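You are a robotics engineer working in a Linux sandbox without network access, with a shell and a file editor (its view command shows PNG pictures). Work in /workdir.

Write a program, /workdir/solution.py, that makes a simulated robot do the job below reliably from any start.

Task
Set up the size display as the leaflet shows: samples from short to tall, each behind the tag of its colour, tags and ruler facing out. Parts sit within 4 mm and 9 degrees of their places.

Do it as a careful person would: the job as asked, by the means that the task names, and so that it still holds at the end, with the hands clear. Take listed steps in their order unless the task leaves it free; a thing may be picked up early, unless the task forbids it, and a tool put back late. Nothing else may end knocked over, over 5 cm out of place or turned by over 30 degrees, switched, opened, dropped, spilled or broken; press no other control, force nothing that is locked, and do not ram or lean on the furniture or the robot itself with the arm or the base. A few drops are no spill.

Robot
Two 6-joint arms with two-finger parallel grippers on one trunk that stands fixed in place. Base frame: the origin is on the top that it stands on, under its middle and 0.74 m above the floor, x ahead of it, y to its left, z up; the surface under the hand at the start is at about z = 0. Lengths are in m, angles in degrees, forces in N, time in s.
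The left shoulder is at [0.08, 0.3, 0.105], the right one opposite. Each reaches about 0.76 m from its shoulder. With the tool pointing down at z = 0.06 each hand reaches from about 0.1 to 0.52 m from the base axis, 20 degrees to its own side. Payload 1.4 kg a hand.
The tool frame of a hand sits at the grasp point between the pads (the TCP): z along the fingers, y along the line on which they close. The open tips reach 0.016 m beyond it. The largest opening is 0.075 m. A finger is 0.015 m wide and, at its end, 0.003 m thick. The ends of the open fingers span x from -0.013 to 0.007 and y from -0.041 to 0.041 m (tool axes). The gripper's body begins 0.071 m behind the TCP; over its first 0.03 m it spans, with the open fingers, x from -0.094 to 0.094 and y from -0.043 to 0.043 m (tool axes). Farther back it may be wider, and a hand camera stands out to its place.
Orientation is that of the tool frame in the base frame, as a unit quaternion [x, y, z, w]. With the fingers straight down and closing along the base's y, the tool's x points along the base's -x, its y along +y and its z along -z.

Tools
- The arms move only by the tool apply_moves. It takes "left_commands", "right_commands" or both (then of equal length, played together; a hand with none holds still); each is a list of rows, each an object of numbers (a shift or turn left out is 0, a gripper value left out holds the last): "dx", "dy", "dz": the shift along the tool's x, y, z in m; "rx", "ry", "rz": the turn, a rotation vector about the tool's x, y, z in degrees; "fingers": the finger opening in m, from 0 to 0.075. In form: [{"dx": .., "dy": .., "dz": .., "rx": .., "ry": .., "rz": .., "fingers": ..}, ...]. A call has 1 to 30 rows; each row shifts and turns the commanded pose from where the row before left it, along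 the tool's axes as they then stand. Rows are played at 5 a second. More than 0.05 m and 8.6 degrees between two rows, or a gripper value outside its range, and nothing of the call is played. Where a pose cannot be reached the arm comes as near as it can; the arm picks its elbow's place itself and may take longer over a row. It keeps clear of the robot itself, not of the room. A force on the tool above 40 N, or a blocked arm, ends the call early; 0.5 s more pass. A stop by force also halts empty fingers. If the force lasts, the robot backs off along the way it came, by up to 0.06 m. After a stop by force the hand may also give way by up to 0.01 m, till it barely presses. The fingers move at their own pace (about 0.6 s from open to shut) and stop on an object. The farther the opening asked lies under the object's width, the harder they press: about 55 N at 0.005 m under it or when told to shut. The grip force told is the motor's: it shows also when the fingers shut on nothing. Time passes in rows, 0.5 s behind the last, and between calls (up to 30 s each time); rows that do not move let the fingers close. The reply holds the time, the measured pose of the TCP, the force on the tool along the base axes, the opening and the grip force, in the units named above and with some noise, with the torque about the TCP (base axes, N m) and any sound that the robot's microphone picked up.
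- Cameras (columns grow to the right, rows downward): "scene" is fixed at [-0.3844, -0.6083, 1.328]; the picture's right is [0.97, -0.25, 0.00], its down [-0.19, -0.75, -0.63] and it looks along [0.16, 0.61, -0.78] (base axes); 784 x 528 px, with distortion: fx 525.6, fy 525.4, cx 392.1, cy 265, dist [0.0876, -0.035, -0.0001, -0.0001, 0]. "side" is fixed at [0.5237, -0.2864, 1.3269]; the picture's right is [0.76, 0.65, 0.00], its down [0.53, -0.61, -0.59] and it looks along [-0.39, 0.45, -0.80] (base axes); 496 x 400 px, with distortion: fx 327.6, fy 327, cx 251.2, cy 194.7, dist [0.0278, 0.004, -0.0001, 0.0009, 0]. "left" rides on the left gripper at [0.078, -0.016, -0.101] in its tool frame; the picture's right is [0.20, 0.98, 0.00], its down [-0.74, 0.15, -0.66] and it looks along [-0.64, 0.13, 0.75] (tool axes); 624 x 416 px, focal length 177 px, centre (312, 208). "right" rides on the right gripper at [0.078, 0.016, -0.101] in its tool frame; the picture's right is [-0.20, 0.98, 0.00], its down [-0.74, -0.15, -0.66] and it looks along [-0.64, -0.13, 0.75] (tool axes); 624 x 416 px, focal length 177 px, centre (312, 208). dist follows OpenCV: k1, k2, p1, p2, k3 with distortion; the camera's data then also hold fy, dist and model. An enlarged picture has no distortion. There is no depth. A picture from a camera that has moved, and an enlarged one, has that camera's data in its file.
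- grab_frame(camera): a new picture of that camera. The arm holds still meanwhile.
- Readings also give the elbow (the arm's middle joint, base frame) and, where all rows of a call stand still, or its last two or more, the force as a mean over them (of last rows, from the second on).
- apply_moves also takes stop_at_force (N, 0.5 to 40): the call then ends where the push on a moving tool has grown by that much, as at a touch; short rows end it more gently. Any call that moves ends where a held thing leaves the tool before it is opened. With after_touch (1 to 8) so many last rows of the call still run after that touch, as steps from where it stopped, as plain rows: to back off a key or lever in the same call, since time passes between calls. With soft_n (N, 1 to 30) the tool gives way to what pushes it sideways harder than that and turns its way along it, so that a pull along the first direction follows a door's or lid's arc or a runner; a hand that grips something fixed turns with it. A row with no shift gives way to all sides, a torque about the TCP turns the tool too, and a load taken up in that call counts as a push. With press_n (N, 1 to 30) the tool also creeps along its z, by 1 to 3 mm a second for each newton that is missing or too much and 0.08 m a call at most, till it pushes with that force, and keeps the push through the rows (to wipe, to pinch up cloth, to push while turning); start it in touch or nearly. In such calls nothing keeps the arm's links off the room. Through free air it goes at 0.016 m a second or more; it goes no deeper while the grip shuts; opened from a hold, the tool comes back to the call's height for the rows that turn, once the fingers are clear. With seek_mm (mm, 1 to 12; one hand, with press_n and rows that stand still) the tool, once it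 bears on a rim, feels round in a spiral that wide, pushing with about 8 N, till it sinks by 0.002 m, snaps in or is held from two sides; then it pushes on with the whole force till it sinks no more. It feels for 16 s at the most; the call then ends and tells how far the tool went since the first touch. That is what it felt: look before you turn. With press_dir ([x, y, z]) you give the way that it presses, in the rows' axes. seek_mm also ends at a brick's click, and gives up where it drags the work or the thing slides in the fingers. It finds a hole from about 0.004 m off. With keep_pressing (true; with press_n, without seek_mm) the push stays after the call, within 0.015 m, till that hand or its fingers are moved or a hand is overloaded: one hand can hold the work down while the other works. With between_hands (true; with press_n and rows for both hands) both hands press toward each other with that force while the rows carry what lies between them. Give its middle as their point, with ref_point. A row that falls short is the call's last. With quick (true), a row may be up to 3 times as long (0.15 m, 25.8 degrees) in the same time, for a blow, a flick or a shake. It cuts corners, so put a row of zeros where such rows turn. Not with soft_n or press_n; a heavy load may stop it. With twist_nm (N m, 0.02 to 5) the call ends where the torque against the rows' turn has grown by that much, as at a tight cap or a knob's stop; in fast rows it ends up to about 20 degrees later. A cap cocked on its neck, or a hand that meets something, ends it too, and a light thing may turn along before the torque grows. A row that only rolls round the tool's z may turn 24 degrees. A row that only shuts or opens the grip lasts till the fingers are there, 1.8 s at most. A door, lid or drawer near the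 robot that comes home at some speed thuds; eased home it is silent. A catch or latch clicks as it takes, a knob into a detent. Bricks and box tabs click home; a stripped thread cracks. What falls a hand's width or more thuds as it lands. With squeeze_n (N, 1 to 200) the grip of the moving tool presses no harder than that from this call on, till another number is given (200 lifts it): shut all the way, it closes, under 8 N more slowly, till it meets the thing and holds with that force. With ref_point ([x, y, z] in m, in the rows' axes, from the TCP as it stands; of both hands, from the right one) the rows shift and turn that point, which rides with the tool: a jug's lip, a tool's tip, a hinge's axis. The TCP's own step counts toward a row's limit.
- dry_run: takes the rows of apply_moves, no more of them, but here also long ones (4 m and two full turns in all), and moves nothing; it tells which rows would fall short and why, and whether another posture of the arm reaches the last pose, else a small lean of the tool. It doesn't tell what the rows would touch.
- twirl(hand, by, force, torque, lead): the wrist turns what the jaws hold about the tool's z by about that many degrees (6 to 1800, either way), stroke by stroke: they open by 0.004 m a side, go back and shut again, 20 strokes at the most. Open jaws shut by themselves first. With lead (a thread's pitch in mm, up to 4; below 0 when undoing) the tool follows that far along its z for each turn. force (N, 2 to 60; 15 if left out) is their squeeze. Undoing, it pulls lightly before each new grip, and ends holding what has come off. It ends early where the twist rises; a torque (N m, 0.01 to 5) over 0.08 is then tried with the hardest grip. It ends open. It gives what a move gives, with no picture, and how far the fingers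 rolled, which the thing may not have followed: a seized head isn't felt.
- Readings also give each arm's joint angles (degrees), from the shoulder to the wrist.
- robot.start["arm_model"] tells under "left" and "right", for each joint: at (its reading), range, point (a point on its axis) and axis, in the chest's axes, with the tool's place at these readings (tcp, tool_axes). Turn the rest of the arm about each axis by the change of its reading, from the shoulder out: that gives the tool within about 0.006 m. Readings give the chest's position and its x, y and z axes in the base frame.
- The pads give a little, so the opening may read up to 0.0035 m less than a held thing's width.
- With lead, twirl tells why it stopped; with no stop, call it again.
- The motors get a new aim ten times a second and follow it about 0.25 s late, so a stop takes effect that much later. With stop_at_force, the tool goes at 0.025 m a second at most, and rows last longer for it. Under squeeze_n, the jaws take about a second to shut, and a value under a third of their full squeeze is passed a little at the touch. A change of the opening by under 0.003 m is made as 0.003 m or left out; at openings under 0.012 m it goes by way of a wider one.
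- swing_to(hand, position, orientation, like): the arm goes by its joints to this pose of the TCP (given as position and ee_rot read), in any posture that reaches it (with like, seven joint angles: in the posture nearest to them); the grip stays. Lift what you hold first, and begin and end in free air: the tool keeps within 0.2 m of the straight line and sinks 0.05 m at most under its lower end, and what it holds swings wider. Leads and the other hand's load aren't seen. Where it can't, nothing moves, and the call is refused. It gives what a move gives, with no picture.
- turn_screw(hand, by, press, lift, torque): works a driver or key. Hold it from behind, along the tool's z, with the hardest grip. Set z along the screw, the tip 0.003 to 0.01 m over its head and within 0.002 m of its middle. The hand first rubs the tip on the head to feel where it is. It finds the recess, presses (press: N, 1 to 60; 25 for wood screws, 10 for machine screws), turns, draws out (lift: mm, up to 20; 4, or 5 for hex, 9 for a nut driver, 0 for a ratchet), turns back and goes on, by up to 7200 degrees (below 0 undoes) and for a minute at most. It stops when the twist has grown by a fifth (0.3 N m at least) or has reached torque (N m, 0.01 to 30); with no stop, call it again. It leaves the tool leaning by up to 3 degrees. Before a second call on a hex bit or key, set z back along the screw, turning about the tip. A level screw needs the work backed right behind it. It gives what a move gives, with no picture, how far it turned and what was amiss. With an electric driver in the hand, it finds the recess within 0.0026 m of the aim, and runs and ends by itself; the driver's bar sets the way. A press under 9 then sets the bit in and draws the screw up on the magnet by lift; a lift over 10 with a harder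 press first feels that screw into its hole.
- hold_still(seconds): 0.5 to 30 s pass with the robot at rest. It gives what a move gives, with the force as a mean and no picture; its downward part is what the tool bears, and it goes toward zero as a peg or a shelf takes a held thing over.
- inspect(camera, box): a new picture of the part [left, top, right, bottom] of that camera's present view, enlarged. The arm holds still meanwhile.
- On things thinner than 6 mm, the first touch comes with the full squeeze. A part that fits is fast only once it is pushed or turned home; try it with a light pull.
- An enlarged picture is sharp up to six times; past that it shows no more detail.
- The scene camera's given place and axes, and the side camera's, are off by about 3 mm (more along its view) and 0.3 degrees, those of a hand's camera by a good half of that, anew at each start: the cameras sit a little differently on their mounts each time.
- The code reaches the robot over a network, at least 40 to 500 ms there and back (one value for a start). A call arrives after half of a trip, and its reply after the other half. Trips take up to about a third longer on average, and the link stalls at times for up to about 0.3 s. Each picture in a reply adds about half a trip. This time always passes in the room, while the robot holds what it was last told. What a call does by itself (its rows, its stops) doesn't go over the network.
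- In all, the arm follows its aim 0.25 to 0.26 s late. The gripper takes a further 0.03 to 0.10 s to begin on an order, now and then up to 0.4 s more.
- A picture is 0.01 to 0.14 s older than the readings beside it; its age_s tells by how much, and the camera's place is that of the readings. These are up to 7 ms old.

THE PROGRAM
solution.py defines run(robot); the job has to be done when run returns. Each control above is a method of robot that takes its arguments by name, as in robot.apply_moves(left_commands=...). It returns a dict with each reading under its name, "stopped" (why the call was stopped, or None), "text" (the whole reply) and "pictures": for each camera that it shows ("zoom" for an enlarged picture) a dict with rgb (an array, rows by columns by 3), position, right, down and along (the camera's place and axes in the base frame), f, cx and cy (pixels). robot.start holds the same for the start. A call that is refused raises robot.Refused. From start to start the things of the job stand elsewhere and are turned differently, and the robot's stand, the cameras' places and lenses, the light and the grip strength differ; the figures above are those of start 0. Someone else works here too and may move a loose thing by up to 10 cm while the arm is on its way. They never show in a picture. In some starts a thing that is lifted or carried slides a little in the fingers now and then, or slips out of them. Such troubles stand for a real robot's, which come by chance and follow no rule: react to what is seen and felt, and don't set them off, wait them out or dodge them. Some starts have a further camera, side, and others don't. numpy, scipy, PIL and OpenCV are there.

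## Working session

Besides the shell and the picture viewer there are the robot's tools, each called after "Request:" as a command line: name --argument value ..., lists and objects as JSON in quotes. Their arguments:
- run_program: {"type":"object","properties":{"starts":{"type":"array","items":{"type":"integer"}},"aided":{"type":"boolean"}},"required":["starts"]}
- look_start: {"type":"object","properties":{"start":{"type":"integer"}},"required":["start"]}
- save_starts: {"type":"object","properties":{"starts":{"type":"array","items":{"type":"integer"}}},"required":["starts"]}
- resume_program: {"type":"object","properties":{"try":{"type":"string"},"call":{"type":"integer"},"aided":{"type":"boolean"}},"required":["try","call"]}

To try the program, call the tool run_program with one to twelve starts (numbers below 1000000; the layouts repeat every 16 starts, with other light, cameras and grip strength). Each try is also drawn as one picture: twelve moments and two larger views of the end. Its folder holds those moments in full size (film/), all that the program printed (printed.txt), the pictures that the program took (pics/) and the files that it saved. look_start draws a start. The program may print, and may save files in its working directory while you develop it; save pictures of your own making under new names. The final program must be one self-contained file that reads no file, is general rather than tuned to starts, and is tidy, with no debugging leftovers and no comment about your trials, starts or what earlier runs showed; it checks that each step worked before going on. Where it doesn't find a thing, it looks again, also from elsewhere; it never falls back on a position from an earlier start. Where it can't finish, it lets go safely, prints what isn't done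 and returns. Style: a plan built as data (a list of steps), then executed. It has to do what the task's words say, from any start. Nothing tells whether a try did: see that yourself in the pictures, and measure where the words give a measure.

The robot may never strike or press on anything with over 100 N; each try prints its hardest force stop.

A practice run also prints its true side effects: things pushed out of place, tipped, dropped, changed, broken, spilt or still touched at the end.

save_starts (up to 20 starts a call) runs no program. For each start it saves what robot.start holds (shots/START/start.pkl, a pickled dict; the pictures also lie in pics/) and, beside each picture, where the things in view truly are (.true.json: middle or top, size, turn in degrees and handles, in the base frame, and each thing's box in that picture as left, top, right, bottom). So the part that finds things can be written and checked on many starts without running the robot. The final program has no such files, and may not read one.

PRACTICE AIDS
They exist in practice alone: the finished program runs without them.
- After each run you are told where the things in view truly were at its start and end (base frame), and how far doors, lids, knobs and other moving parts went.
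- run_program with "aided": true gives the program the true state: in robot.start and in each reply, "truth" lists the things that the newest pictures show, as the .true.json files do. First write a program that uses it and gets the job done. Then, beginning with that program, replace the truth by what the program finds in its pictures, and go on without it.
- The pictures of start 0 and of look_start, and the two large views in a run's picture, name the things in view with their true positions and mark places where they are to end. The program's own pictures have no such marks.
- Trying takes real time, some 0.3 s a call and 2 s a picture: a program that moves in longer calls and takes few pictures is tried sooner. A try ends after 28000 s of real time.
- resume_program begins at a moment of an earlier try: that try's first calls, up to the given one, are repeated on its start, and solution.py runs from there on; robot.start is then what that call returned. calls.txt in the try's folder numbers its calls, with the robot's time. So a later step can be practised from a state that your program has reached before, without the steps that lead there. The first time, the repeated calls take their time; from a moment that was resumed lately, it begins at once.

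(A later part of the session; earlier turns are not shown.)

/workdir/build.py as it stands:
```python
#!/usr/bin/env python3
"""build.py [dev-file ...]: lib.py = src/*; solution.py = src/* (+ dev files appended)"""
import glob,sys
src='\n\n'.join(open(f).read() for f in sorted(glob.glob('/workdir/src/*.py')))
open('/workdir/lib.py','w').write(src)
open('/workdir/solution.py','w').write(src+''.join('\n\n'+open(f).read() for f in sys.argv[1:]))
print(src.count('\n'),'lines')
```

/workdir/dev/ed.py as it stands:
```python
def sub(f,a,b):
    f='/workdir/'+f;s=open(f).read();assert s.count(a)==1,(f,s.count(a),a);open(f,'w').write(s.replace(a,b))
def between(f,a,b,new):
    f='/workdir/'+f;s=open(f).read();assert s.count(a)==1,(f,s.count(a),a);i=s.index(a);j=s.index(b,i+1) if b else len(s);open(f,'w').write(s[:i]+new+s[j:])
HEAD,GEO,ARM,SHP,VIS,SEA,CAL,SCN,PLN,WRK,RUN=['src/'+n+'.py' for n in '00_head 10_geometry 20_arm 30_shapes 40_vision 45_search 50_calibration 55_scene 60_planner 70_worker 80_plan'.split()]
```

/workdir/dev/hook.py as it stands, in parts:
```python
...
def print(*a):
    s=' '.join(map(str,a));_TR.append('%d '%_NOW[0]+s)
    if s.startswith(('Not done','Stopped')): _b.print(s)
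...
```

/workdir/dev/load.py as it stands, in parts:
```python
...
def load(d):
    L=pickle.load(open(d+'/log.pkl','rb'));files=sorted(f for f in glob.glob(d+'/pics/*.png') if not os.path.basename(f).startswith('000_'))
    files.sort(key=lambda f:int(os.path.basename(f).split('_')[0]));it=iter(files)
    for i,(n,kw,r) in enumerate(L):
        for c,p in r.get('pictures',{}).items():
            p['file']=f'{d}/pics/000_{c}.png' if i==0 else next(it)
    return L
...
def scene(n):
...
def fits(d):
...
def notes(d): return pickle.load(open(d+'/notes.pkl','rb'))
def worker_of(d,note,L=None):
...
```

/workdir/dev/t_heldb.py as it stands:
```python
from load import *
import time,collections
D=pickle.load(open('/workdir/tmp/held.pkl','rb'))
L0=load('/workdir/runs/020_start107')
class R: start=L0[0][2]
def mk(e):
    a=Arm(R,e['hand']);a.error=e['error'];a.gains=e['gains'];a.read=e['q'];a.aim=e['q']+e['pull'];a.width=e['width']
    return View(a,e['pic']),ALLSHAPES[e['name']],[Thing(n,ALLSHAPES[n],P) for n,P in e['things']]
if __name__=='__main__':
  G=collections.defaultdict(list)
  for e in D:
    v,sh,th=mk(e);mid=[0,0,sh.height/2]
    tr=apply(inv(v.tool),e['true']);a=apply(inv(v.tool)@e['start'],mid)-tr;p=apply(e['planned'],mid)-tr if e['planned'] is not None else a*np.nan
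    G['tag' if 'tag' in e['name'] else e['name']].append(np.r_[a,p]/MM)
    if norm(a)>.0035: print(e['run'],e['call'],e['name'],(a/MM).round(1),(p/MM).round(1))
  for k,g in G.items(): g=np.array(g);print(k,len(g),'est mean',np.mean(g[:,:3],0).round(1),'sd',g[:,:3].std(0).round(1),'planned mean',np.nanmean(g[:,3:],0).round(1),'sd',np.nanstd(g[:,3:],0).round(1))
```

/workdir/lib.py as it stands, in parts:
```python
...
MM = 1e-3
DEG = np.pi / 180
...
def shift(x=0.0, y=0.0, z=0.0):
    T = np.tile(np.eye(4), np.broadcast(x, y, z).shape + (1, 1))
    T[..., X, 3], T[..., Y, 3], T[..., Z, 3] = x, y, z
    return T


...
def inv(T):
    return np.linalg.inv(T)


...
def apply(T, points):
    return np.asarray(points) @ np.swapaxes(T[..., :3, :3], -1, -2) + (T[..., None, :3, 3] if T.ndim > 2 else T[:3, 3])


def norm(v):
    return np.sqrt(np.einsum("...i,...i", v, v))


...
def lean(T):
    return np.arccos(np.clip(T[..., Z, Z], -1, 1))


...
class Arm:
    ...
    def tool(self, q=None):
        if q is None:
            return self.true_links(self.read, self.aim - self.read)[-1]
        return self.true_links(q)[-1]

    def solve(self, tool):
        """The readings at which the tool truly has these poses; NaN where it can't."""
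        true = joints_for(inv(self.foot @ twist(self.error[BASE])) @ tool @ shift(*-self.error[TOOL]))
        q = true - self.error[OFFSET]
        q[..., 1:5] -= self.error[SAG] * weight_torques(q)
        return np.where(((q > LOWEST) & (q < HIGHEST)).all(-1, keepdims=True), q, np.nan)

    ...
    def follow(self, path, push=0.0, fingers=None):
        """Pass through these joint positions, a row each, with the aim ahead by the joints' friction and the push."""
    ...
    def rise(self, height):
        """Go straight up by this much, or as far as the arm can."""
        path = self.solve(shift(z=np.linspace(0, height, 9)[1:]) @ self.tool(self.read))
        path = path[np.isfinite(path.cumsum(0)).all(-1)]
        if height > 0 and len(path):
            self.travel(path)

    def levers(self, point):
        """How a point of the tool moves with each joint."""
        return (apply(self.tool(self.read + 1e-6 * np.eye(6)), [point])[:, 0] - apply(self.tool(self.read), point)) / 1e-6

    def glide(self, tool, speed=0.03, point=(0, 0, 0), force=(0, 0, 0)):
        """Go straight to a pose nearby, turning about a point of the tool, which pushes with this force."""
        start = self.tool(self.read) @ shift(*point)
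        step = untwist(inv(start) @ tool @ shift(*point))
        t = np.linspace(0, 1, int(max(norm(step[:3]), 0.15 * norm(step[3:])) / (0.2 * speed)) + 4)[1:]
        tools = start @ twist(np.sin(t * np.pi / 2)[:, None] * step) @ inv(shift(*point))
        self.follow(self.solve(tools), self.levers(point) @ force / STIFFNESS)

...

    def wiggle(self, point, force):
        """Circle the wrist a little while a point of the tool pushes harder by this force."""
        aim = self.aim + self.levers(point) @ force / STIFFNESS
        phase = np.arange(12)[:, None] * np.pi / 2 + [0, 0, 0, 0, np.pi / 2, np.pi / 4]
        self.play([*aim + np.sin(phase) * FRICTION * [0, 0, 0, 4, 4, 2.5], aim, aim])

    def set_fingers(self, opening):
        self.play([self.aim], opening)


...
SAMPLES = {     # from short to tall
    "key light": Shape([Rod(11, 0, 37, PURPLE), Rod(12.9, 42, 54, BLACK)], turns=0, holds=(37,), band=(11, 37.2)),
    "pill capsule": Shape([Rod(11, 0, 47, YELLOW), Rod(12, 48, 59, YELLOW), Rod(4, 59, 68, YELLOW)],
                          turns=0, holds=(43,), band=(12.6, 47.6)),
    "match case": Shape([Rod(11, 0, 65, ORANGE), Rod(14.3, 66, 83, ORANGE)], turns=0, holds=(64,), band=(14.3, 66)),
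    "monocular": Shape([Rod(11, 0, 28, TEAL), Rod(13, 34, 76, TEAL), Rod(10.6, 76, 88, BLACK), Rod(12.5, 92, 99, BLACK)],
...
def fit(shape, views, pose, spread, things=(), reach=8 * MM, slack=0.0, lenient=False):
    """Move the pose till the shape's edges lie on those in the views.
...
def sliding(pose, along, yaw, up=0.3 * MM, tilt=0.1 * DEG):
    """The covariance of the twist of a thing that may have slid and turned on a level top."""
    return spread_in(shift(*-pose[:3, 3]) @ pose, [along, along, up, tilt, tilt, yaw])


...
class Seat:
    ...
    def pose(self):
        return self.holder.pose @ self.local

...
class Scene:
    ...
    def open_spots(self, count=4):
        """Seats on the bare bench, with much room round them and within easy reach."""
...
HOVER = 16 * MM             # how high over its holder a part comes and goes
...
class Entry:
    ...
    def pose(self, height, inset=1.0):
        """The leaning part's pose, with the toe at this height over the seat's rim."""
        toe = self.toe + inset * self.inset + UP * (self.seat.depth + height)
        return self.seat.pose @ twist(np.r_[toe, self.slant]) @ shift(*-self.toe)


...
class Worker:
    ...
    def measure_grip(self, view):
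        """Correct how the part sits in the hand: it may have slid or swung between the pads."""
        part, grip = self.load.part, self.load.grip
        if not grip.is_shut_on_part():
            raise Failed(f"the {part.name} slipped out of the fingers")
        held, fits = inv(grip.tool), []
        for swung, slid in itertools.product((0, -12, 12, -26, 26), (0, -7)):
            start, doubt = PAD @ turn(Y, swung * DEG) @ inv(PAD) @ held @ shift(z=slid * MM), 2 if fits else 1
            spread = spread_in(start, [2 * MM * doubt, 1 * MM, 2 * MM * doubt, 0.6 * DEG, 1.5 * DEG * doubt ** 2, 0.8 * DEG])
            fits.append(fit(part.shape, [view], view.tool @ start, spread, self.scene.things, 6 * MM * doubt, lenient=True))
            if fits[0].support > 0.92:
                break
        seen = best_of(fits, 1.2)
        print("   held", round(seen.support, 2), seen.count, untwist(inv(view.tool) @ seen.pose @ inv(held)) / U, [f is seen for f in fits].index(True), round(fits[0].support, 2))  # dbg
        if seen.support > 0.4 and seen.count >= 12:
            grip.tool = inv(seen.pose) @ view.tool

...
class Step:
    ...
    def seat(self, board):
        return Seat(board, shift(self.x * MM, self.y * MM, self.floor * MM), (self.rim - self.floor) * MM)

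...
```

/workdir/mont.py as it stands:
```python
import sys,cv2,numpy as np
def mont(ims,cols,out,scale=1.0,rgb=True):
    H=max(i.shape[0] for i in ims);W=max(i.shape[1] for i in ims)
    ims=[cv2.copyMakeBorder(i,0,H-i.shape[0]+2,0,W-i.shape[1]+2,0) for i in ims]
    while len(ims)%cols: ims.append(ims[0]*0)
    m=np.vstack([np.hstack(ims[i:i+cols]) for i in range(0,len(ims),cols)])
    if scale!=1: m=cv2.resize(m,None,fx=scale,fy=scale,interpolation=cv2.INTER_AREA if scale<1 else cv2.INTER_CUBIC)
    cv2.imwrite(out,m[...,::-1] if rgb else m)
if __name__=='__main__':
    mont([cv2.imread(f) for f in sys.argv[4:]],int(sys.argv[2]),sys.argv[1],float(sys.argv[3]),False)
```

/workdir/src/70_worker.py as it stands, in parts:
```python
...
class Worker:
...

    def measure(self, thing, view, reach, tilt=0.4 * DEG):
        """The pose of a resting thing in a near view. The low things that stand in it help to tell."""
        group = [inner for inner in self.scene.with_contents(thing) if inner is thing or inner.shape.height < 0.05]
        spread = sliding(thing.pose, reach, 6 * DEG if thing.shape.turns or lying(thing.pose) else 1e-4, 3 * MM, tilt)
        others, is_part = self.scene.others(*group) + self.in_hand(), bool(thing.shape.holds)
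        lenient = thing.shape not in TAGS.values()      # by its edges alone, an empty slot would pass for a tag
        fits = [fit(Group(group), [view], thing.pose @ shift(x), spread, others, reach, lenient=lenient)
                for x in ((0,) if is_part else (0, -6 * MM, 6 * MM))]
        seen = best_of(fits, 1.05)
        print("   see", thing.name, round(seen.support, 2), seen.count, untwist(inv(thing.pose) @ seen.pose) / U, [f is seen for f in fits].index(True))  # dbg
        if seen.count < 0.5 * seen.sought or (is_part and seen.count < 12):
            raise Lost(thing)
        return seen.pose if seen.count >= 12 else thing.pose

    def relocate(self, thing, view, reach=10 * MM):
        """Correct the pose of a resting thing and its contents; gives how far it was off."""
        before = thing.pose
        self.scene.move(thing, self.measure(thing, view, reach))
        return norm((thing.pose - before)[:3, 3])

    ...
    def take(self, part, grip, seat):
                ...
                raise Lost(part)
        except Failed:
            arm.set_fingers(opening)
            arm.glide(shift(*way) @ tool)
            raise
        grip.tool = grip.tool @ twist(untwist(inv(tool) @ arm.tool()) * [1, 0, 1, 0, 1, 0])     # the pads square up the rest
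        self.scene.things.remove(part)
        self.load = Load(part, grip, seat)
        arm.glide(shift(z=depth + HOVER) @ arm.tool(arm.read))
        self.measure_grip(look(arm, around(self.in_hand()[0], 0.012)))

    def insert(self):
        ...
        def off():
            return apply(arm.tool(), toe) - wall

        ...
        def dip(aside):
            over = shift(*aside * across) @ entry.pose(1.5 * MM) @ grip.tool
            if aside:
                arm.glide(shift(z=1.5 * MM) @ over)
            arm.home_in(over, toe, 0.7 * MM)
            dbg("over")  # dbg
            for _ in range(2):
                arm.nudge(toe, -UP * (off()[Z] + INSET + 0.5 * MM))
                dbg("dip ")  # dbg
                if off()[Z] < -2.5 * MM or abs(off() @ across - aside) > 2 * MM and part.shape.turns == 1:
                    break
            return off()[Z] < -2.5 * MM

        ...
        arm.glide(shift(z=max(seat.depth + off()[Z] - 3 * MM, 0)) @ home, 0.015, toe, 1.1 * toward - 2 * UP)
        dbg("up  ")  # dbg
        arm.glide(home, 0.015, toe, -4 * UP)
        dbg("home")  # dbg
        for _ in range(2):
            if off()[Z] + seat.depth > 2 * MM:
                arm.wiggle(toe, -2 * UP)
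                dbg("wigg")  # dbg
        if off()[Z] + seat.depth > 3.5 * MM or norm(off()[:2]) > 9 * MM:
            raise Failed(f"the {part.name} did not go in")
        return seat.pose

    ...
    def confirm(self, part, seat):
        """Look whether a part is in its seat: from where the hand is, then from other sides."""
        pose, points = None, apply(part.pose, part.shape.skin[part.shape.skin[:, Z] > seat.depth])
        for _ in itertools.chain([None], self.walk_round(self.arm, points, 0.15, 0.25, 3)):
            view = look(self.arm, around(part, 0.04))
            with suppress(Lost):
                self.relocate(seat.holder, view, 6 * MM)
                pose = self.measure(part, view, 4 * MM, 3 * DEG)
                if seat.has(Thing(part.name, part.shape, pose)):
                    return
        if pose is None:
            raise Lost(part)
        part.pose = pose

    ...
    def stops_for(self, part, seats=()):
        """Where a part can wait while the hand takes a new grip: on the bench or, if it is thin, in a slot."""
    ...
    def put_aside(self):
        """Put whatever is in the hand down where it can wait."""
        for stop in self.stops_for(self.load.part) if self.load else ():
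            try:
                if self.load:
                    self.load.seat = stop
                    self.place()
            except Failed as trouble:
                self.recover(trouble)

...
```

```bash
cd /workdir/dev; export OMP_NUM_THREADS=1; cat >> ../src/40_vision.py <<'E'


def best_of(fits, bonus):
    """The fit that the pictures bear out best; the first, which is the expected one, gets a bonus."""
    return max(fits, key=lambda seen: seen.count * seen.support ** 2 * (bonus if seen is fits[0] else 1))
E
cd ..; python3 build.py dev/hook.py; cd dev; (time python3 t_held2.py 1 "key light" "pill capsule" "match case" monocular penlight > ../tmp/o1.txt) 2>&1 | grep real & python3 t_held2.py 2 plinth tag ruler > ../tmp/o2.txt; wait; cat ../tmp/o1.txt ../tmp/o2.txt
```

```text
1957 lines
real	6m47.298s
start86 368 pill capsule [[-1.8, -1.3, 3.6], [0.2, -0.8, 0.2], [0.2, -0.8, 0.2]]
start86 417 match case [[-2.0, 0.9, 3.0], [-0.5, 0.5, -2.6], [-2.2, 0.9, -1.9]]
start86 419 match case [[-3.3, 1.6, 3.2], [-2.0, 1.0, -4.4], [-3.0, 1.4, 2.8]]
start91 348 key light [[-1.5, -1.2, 3.7], [-0.2, -0.6, 0.6], [-0.2, -0.6, 0.6]]
start91 380 pill capsule [[-3.3, -1.5, 0.1], [-0.3, -0.8, -1.0], [-0.3, -0.7, -0.9]]
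start91 529 match case [[-0.5, 0.1, 3.0], [-0.1, 0.2, 1.9], [-0.1, 0.2, 1.9]]
start104 420 pill capsule [[-0.2, -2.4, -1.2], [-0.2, -2.4, -1.2], [-3.0, -1.4, 5.3]]
start104 423 pill capsule [[0.6, -1.4, -1.2], [0.7, -1.4, -1.4], [-2.2, -0.4, 5.4]]
start100 536 match case [[0.9, 1.2, 1.2], [1.0, 1.2, 1.0], [-0.4, 1.7, 3.1]]
start100 539 match case [[-0.6, 1.1, 3.4], [-0.3, 0.9, 2.8], [-0.7, 1.1, 3.6]]
start102 413 key light [[-1.9, 1.3, 4.0], [-0.5, 0.9, 1.0], [-0.6, 0.9, 1.0]]
start102 416 key light [[-1.9, 0.6, 3.1], [-0.5, 0.2, 0.1], [-0.6, 0.3, 0.2]]
start106 455 pill capsule [[-2.2, 0.5, 5.2], [-0.1, 0.8, -0.6], [-0.1, 0.8, -0.7]]
start99 526 key light [[-1.1, 0.3, 3.2], [1.0, -0.4, -1.3], [1.0, -0.4, -1.3]]
start99 1538 match case [[-2.1, -0.7, 1.2], [-1.8, -0.7, 0.9], [-2.3, -0.6, 5.7]]
key light 24 | [-0.9 -0.   0.7] [0.7 0.8 1.4] | [-0.5 -0.1 -0. ] [0.7 0.7 0.8] | [-0.6 -0.1  0. ] [0.7 0.7 0.7]
pill capsule 42 | [-0.6 -0.  -0.4] [1.  0.8 1.4] | [-0.3  0.  -0.7] [0.8 0.8 0.9] | [-0.5  0.1 -0.4] [1.  0.7 1.5]
match case 51 | [-0.9  0.3  1.1] [0.9 0.8 1. ] | [-0.4  0.2  0.2] [0.7 0.8 1.3] | [-0.5  0.3  0.6] [0.8 0.8 1.3]
monocular 42 | [-0.4 -0.4  0.5] [0.9 1.  1.1] | [-0.4 -0.5  0.3] [0.9 1.  1.1] | [-0.7 -0.4  0.9] [0.7 1.  1.2]
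penlight 36 | [-0.9 -0.  -0.3] [0.9 0.8 0.5] | [-0.9 -0.  -0.4] [0.9 0.8 0.5] | [-0.9 -0.  -0.4] [0.9 0.8 0.5]
start82 499 ruler [[-0.3, 0.2, 1.2], [-1.0, 0.1, -4.7], [1.6, 0.3, 8.5]]
start82 530 key light tag [[-0.4, 0.7, 1.1], [2.1, -0.0, -3.7], [0.4, 0.5, -0.5]]
start85 490 ruler [[0.7, -0.6, -0.2], [-2.6, -0.4, -4.6], [0.0, -0.5, -0.1]]
start85 509 ruler [[0.4, 0.1, 0.4], [-2.2, 0.2, -4.7], [0.4, 0.1, -0.3]]
start86 279 plinth [[17.7, 0.8, -24.4], [-1.2, 0.6, 1.1], [-1.2, 0.6, 1.1]]
start86 614 key light tag [[-0.7, -2.0, -1.0], [-2.4, -1.3, 3.4], [-3.7, -1.0, 6.9]]
start88 457 ruler [[4.9, -2.5, 1.4], [1.5, -1.5, 7.1], [2.2, -1.7, 6.0]]
start88 493 ruler [[-0.7, -1.7, -1.6], [-4.4, -1.8, -2.5], [1.5, -2.1, 3.1]]
start91 672 ruler [[0.9, 2.4, 0.0], [-1.7, 2.4, -4.9], [7.8, 2.2, 8.8]]
start91 841 monocular tag [[-2.3, 0.2, 0.1], [-0.5, 0.8, -3.7], [-1.9, 0.3, -0.8]]
start91 874 monocular tag [[-3.5, -0.5, 4.7], [-2.5, -0.2, 2.4], [-2.1, -0.1, 1.4]]
start104 554 ruler [[5.8, -1.1, -1.5], [4.7, -1.0, -2.0], [-3.6, -0.1, 1.6]]
start104 1335 monocular tag [[-3.2, 0.7, 6.6], [1.7, -0.8, -3.5], [1.0, -0.4, 0.3]]
start104 1454 plinth [[-1.9, 1.2, 0.7], [-0.7, 0.0, -5.0], [-2.1, 0.0, 0.5]]
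start98 692 ruler [[-1.4, -0.7, -0.6], [-1.9, -0.7, -4.6], [-0.6, -0.6, 2.8]]
start98 730 key light tag [[-0.8, 0.7, 1.3], [1.6, -0.1, -3.6], [-0.2, 0.5, -0.1]]
start100 652 ruler [[-0.3, -1.5, 1.2], [-1.8, -1.4, -4.3], [-0.6, -1.1, 9.2]]
start100 813 monocular tag [[4.4, 0.0, 3.6], [-0.2, -0.5, -3.9], [3.6, -0.4, -0.6]]
start102 645 ruler [[-1.3, -1.1, 1.6], [-4.0, -1.1, -3.4], [-2.6, -0.4, 9.4]]
start102 833 monocular tag [[-3.1, 0.1, 6.9], [-3.2, 0.1, 7.0], [-2.9, 0.1, 6.4]]
plinth 70 | [-0.5  0.1  0.8] [2.3 0.6 3.1] | [-0.7  0.1  1. ] [0.6 0.6 0.9] | [-0.8  0.1  1.1] [0.7 0.6 0.5]
ruler 10 | [ 0.9 -0.6  0.2] [2.4 1.3 1.1] | [-1.3 -0.5 -2.9] [2.5 1.2 3.4] | [ 0.6 -0.4  4.9] [3.  1.1 3.7]
tag 17 | [-0.7 -0.1  1.4] [1.8 0.7 2.5] | [-0.5 -0.1  0.4] [1.4 0.5 3. ] | [-0.5 -0.1  1. ] [1.6 0.4 2.2]
```

```bash
cd /workdir/dev; export OMP_NUM_THREADS=1; python3 - <<'E'
from t_heldb import *
last=None
for e in D:
    if e['planned'] is None: continue
    v,sh,th=mk(e);mid=[0,0,sh.height/2]
    tr=apply(inv(v.tool),e['true']);p=tr-apply(e['planned'],mid)
    pw=v.tool[:3,:3]@p
    pp=inv(e['planned'])[:3,:3]@p
    if norm(p)>.0042: print(e['run'],e['call'],e['name'],'true-planned: tool',(p/MM).round(1),'part',(pp/MM).round(1),'tilt',e['tilt'],'planned lean',(lean(v.tool@e['planned'])/DEG).round(1))
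E
```

```text
start82 397 match case true-planned: tool [ 3.3  1.  -2.6] part [0.1 3.7 2.2] tilt 17 planned lean 17.2
start85 296 plinth true-planned: tool [ 0.   0.3 -4.2] part [2.2 0.3 3.6] tilt 13 planned lean 13.0
start86 279 plinth true-planned: tool [-17.3   0.9  11. ] part [20.5  0.9  0.1] tilt 10 planned lean 10.7
start86 281 plinth true-planned: tool [-18.2   0.9  10.9] part [21.2  0.9  0.6] tilt 10 planned lean 10.5
start86 296 plinth true-planned: tool [-19.    1.2   9.5] part [21.1  1.2  2.3] tilt 9 planned lean 10.9
start86 298 plinth true-planned: tool [-19.7   1.6   9.6] part [21.7  1.6  2.5] tilt 8 planned lean 10.4
start86 417 match case true-planned: tool [ 1.6 -0.5 -4.6] part [-2.8 -0.5  4. ] tilt 16 planned lean 18.8
start86 419 match case true-planned: tool [ 1.9 -0.8 -4. ] part [-2.9 -0.8  3.3] tilt 16 planned lean 18.6
start86 432 match case true-planned: tool [ 2.  -0.8 -4.1] part [-3.1 -0.8  3.4] tilt 17 planned lean 19.0
start86 470 monocular true-planned: tool [ 2.5  1.6 -3.6] part [-1.6  3.8  2.2] tilt 19 planned lean 17.3
start88 346 match case true-planned: tool [ 3.1 -0.3 -3. ] part [-2.5 -2.9  2. ] tilt 18 planned lean 17.6
start88 457 ruler true-planned: tool [-5.2  1.4  0.2] part [ 4.7  1.4 -2.3] tilt 14 planned lean 13.6
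start88 459 ruler true-planned: tool [-5.2  0.8  0.3] part [ 4.6  0.8 -2.4] tilt 14 planned lean 13.7
start91 480 pill capsule true-planned: tool [ 6.  -0.1 -5.3] part [-6.6 -4.   2.4] tilt 6 planned lean 15.1
start91 482 pill capsule true-planned: tool [ 5.1 -0.2 -6. ] part [-6.  -3.7  3.4] tilt 6 planned lean 15.8
start104 326 plinth true-planned: tool [-2.2 -0.6 -3.5] part [-0.6 -0.6  4.1] tilt 13 planned lean 13.1
start104 551 ruler true-planned: tool [-4.1  1.6  1. ] part [ 3.3  1.6 -2.6] tilt 13 planned lean 12.8
start104 554 ruler true-planned: tool [-5.3  0.4  2.4] part [ 3.9  0.4 -4.4] tilt 13 planned lean 13.1
start98 635 penlight true-planned: tool [ 3.8 -1.3 -2. ] part [-3.9  2.1  0.3] tilt 18 planned lean 17.6
start102 413 key light true-planned: tool [ 2.6 -1.  -5.9] part [-2.   3.8  5. ] tilt 18 planned lean 18.3
start102 416 key light true-planned: tool [ 2.6 -0.4 -5.1] part [-1.4  3.7  4.2] tilt 19 planned lean 18.9
start102 565 monocular true-planned: tool [ 3.   0.1 -5.6] part [-3.5  3.7  3.9] tilt 18 planned lean 16.6
start102 568 monocular true-planned: tool [ 2.7 -0.4 -5.7] part [-3.7  3.1  4.1] tilt 19 planned lean 17.3
start106 246 plinth true-planned: tool [ 1.1  3.  -3.1] part [-3.  -1.5  3. ] tilt 13 planned lean 12.6
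start99 640 match case true-planned: tool [ 2.5 -0.6 -3.8] part [-3.  -0.6  3.4] tilt 16 planned lean 17.2
start99 1443 match case true-planned: tool [ 0.8 -2.2 -4.6] part [-2.9 -0.9  4.1] tilt 18 planned lean 18.7
```

```bash
cd /workdir/dev; export OMP_NUM_THREADS=1; awk '$1>=255 && $1<=305' ../runs/018_start86/trace.txt | cut -c1-150 | head -50; grep -c "slipped" ../runs/0*/trace.txt | grep -v ":0"
```

```text
255      wall [ 0.4  4.7 -6. ] [8.5 7.4 0.1] [-0.5  0.7 -0.6  1.2 -1.6  0.4]
256      push [ 1.7  1.2 -6. ] [7.5 7.1 0.1] [-0.7  0.6 -0.2  0.9 -2.   0.5]
257      up   [ 1.3 -2.2 -9.3] [-0.3 -0.4 -0.1] [-0.   1.5 -0.5  1.2 -2.3 -0.1]
258      home [ 1.3 -0.9 -9.1] [-0.1 -0.2 -0. ] [ 0.2  1.8 -0.2 -0.3 -0.6  0.5]
262    see display board 0.77 141 [-1.  -0.9  0.6  0.   0.2 -0.1]
262    see plinth 0.9 56 [ 1.  -0.3 -1.6 -0.3 -0.6  0.3]
262 STEP plinth 5
262   take plinth [571.7 558.3  -0. ] left 2.12 32 36 True
264    see plinth 0.98 88 [ 1.8  2.5 -1.8  0.2  0.  -1.1]
272    land [-3.2  3.5 -4.7 -0.4 -0.3  0.2]
273    width 34.9 36.0
275    held 0.18 13 [ 1.6  1.3  1.1 -0.3  0.5  0.2]
275    held 0.41 29 [-2.4  0.5 -9.4 -0.   2.8  0.4]
275   entry 0.33 [ 18. -18.   0.] [ 9.  9. -0.] in tool [ 0.6  0.7 -0.4]
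278    see display board 0.85 132 [ 2.6  1.8 -0.7  0.1 -0.3 -0.2]
279    held 0.41 28 [-0.1  1.   0.3  0.1 -0.2  0.1]
279    held 0.51 34 [-3.5  0.9  4.4 -0.2 -0.2  0. ]
279    see display board 0.87 102 [ 1.1 -0.2 -0.9 -0.  -0.1  0. ]
281    held 0.43 30 [ 0.1  0.2 -0.2 -0.  -0.2 -0.2]
281    held 0.47 31 [-3.5  0.1  2.6 -0.1  3.4 -0.2]
281    see display board 0.87 103 [-0.1 -0.4 -0.1 -0.   0.   0.1]
287      over [-4.3  8.6  5.6] [10.2  9.1 -0. ] [-1.2  4.9  2.6  3.4  2.5  0.6]
288      dip  [-4.1  9.7  5.1] [10.   9.1  0.1] [-1.2  6.   3.1 -0.9  2.5  0.4]
289      sway [-3.5 10.4  5.3] [9.8 9.  0.3] [-1.2  5.8  3.6 -1.1  2.6  0.1]
290      sway [-3.  11.1  5.3] [10.1  8.9  0.5] [-1.1  6.   3.2 -0.6  2.6 -0.1]
291      sway [-2.5 12.   5.4] [10.2  8.8  0.4] [-1.1  5.8  3.4 -0.6  2.7 -0. ]
292      sway [-2.  12.6  5.1] [10.2  8.7  0.3] [-1.1  5.7  3.5 -0.6  2.8  0.1]
292   TROUBLE the plinth missed its seat
293   entry 0.33 [ 18. -18.   0.] [ 9.  9. -0.] in tool [ 0.6  0.7 -0.4]
295    see display board 0.92 134 [-2.5 -0.4 -0.1  0.2 -0.2  0.5]
296    held 0.43 28 [-3.  -0.  -0.4  0.   0.2 -0.1]
296    held 0.52 33 [-5.7 -0.1  4.8  0.  -5.  -0.1]
296    see display board 0.87 103 [ 0.6  0.2 -0.2 -0.1  0.1 -0.2]
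298    held 0.45 29 [-1.2  0.   1.  -0.   0.7 -0.2]
298    held 0.43 27 [-2.3 -0.1  5.2 -0.  -5.7 -0. ]
298    see display board 0.87 102 [ 0.2  0.3  0.4 -0.   0.1 -0. ]
304      over [-2.6  5.9  6.7] [9.2 8.5 0. ] [-0.8  4.9  2.3 -3.6  4.  -0.4]
305      dip  [-2.6  6.2  6.2] [9.2 8.5 0. ] [-0.8  6.6  2.3 -4.   4.  -0.4]
```

```bash
cd /workdir/dev; export OMP_NUM_THREADS=1; PYTHONPATH=. python3 - <<'E'
from ed import *
sub(WRK,'if fits[0].support > 0.92:','if fits[0].support > 0.85:')
sub(WRK,'seen = best_of(fits, 1.2)','seen = best_of(fits, 1.6)')
E
cd ..; python3 build.py dev/hook.py; cd dev; (time python3 t_held2.py 1 "key light" "pill capsule" "match case" monocular penlight > ../tmp/o1.txt) 2>&1 | grep real & python3 t_held2.py 1 tag ruler > ../tmp/o2.txt; wait; cat ../tmp/o1.txt; tail -2 ../tmp/o2.txt;  grep -v "^tag\|^ruler" ../tmp/o2.txt | python3 -c "
import sys,re
for l in sys.stdin:
    a=eval(l[l.index('['):].replace('nan','99'))
    if max(map(abs,a[0]))>2.5: print(l,end='')"
```

```text
1957 lines
real	4m20.695s
start86 368 pill capsule [[-1.9, -1.3, 3.6], [0.2, -0.8, 0.2], [0.2, -0.8, 0.2]]
start86 419 match case [[-3.2, 1.5, 2.9], [-0.9, 0.8, -2.7], [-0.2, 0.8, 0.9]]
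start86 432 match case [[-1.9, 1.3, 2.2], [-1.3, 1.1, -3.4], [-2.1, 1.3, 2.3]]
start91 348 key light [[-1.5, -1.2, 3.7], [-0.2, -0.6, 0.6], [-0.2, -0.6, 0.6]]
start91 529 match case [[-0.5, 0.1, 3.0], [-0.1, 0.2, 1.9], [-0.1, 0.2, 1.9]]
start104 420 pill capsule [[-0.2, -2.4, -1.2], [-0.2, -2.4, -1.2], [-2.1, -1.6, 3.1]]
start104 423 pill capsule [[0.6, -1.4, -1.2], [0.6, -1.4, -1.0], [-2.2, -0.4, 5.4]]
start102 413 key light [[-1.9, 1.3, 4.0], [-0.5, 0.9, 1.0], [-0.6, 0.9, 1.0]]
start102 416 key light [[-1.9, 0.6, 3.1], [-0.5, 0.2, 0.1], [-0.6, 0.3, 0.2]]
start106 455 pill capsule [[-2.2, 0.5, 5.2], [-1.5, 1.0, -0.9], [-1.6, 1.0, -1.0]]
start99 526 key light [[-1.1, 0.3, 3.2], [1.0, -0.4, -1.3], [1.0, -0.4, -1.3]]
start99 528 key light [[-1.1, 0.5, 3.1], [0.7, -0.2, -1.0], [0.7, -0.2, -1.0]]
start99 1538 match case [[-0.3, -0.9, 0.8], [-0.6, -0.9, 1.5], [-2.3, -0.6, 5.7]]
key light 24 | [-1.1  0.   1.3] [0.7 0.8 1.4] | [-0.5 -0.1 -0.1] [0.7 0.7 0.8] | [-0.6 -0.1  0.1] [0.7 0.7 0.8]
pill capsule 42 | [-0.5 -0.  -0.4] [0.9 0.8 1.4] | [-0.3  0.  -0.7] [0.9 0.8 0.9] | [-0.4  0.1 -0.5] [0.9 0.7 1.4]
match case 51 | [-0.9  0.3  1.1] [0.9 0.8 1. ] | [-0.3  0.2 -0. ] [0.7 0.8 1.2] | [-0.4  0.2  0.5] [0.8 0.8 1.2]
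monocular 42 | [-0.4 -0.4  0.5] [0.9 1.  1.1] | [-0.1 -0.5 -0. ] [0.8 1.  0.9] | [-0.7 -0.4  0.9] [0.7 1.  1.2]
penlight 36 | [-0.9 -0.  -0.3] [0.9 0.8 0.5] | [-0.8 -0.  -0.5] [0.9 0.8 0.6] | [-0.9 -0.  -0.4] [0.9 0.8 0.5]
ruler 19 | [ 0.8 -0.6  0.4] [2.3 1.3 1. ] | [-1.3 -0.5 -2.5] [2.1 1.1 3.8] | [ 0.2 -0.3  5. ] [1.8 1.1 3.9]
tag 35 | [-0.5 -0.1  0.2] [0.7 0.7 1. ] | [ 0.2 -0.2 -1.5] [1.2 0.6 2.6] | [-0.7 -0.   1.1] [1.3 0.5 2.3]
start88 457 ruler [[4.9, -2.5, 1.4], [1.5, -1.5, 7.1], [2.2, -1.7, 6.0]]
start88 459 ruler [[4.1, -2.1, 0.1], [0.9, -1.2, 5.6], [1.5, -1.4, 4.5]]
start104 551 ruler [[4.9, -2.7, -0.0], [0.9, -0.6, 5.3], [-0.5, -0.2, 7.7]]
start104 554 ruler [[5.8, -1.1, -1.5], [4.7, -1.0, -2.0], [-3.6, -0.1, 1.6]]
```

```bash
cd /workdir/dev; export OMP_NUM_THREADS=1; cat > t_pick.py <<'E'
from load import *
import collections
G=collections.defaultdict(list)
for d in sorted(glob.glob('/workdir/runs/01[89]_*')+glob.glob('/workdir/runs/020_*')):
    for f in fits(d):
        if isinstance(f['shape'],str) or len(f['shape'])>1: continue
        n=f['shape'][0][0]
        if (n in SAMPLES or n=='plinth') and f['start'][2,3]<.008 and f['support']>.5 and lean(f['start'])<.1:
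            v,sh,th=f['make']();S=f['start'].copy();S[2,3]=.005 if n=='penlight' and S[2,3]>.002 else 0
            r=[(f['pose'][2,3]-S[2,3])/MM]
            for up in (3,1.2):
                g=fit(sh,[v],S,sliding(S,.01,6*DEG if n=='plinth' else 1e-4,up*MM,.4*DEG),th,.01,lenient=True);r+=[(g.pose[2,3]-S[2,3])/MM,g.support]
            G[n].append(r+[f['support']])
for k,g in G.items(): g=np.array(g);print(k,len(g),'old z, z3, sup, z1.2, sup, oldsup',g.mean(0).round(2),g.std(0).round(2))
E
python3 t_pick.py
```

```text
plinth 66 old z, z3, sup, z1.2, sup, oldsup [-0.64 -0.64  0.91 -0.56  0.91  0.91] [0.85 0.91 0.11 0.74 0.1  0.1 ]
key light 14 old z, z3, sup, z1.2, sup, oldsup [-0.61 -0.65  0.87 -0.53  0.86  0.91] [0.76 0.77 0.07 0.68 0.1  0.06]
pill capsule 12 old z, z3, sup, z1.2, sup, oldsup [-0.01  0.02  0.81  0.05  0.82  0.85] [0.89 0.93 0.06 0.59 0.04 0.03]
match case 22 old z, z3, sup, z1.2, sup, oldsup [-2.06 -1.44  0.81 -0.5   0.82  0.87] [0.52 0.66 0.05 0.34 0.05 0.06]
monocular 18 old z, z3, sup, z1.2, sup, oldsup [-0.36 -0.29  0.81  0.25  0.81  0.84] [0.88 1.43 0.14 0.63 0.14 0.07]
penlight 16 old z, z3, sup, z1.2, sup, oldsup [-0.02  0.6   0.9   0.49  0.9   0.9 ] [0.43 0.44 0.06 0.33 0.07 0.07]
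```

```bash
cd /workdir/dev; export OMP_NUM_THREADS=1; PYTHONPATH=. python3 - <<'E'
from ed import *
between(ARM,'    def wiggle(','    def set_fingers(','')
between(ARM,'''        path = self.solve(shift(z=np.linspace(0, height, 9)[1:])''','''    def levers(''','''        t = np.linspace(0, 1, int(abs(height) / (6 * MM)) + 4)[1:]
        path = self.solve(shift(z=np.sin(t * np.pi / 2) * height) @ self.tool(self.read))
        path = path[np.isfinite(path.cumsum(0)).all(-1)]
        if height > 0 and len(path):
            self.follow(path)

''')
sub(WRK,'''        arm.glide(shift(z=depth + HOVER) @ arm.tool(arm.read))
''','''        arm.rise(depth + HOVER)
''')
between(WRK,'''        for _ in range(2):
            if off()[Z] + seat.depth > 2 * MM:''','''        if off()[Z] + seat.depth > 3.5''','')
sub(WRK,'''    def measure(self, thing, view, reach, tilt=0.4 * DEG):''','''    def measure(self, thing, view, reach, up, tilt):''')
sub(WRK,'''else 1e-4, 3 * MM, tilt)''','''else 1e-4, up, tilt)''')
sub(WRK,'''self.measure(thing, view, reach))''','''self.measure(thing, view, reach, 1.3 * MM if thing.shape.holds else 3 * MM, 0.4 * DEG))''')
sub(WRK,'''self.measure(part, view, 4 * MM, 3 * DEG)''','''self.measure(part, view, 4 * MM, 3 * MM, 3 * DEG)''')
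sub(WRK,'''        for stop in self.stops_for(self.load.part) if self.load else ():''','''        for stop in self.stops_for(self.load.part) + self.scene.open_spots() if self.load else ():''')
E
cd ..; python3 build.py dev/hook.py; cd dev; python3 - <<'E'
from load import *
d='/workdir/runs/020_start99';N=notes(d);print(len(N))
w=worker_of(d,N[1]);print(w.load,[t.name for t in w.scene.things])
E
sed -n '/def insert/,/def set_down/p' ../src/70_worker.py | tail -14
```

```text
1948 lines
41
None ['board', 'leaflet', 'leaflet', 'rack', 'ruler', 'key light tag', 'pill capsule tag', 'match case tag', 'monocular tag', 'penlight tag', 'tray', 'key light', 'pill capsule', 'match case', 'monocular', 'penlight', 'plinth', 'plinth', 'plinth', 'plinth', 'plinth']
            arm.sway(toe, 0.2 * across, 0.9 * toward)
            dbg("push")  # dbg
            if off() @ unit(toward) > -2 * MM:
                break
        home = seat.pose @ grip.tool
        arm.glide(shift(z=max(seat.depth + off()[Z] - 3 * MM, 0)) @ home, 0.015, toe, 1.1 * toward - 2 * UP)
        dbg("up  ")  # dbg
        arm.glide(home, 0.015, toe, -4 * UP)
        dbg("home")  # dbg
        if off()[Z] + seat.depth > 3.5 * MM or norm(off()[:2]) > 9 * MM:
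            raise Failed(f"the {part.name} did not go in")
        return seat.pose

    def set_down(self):
```

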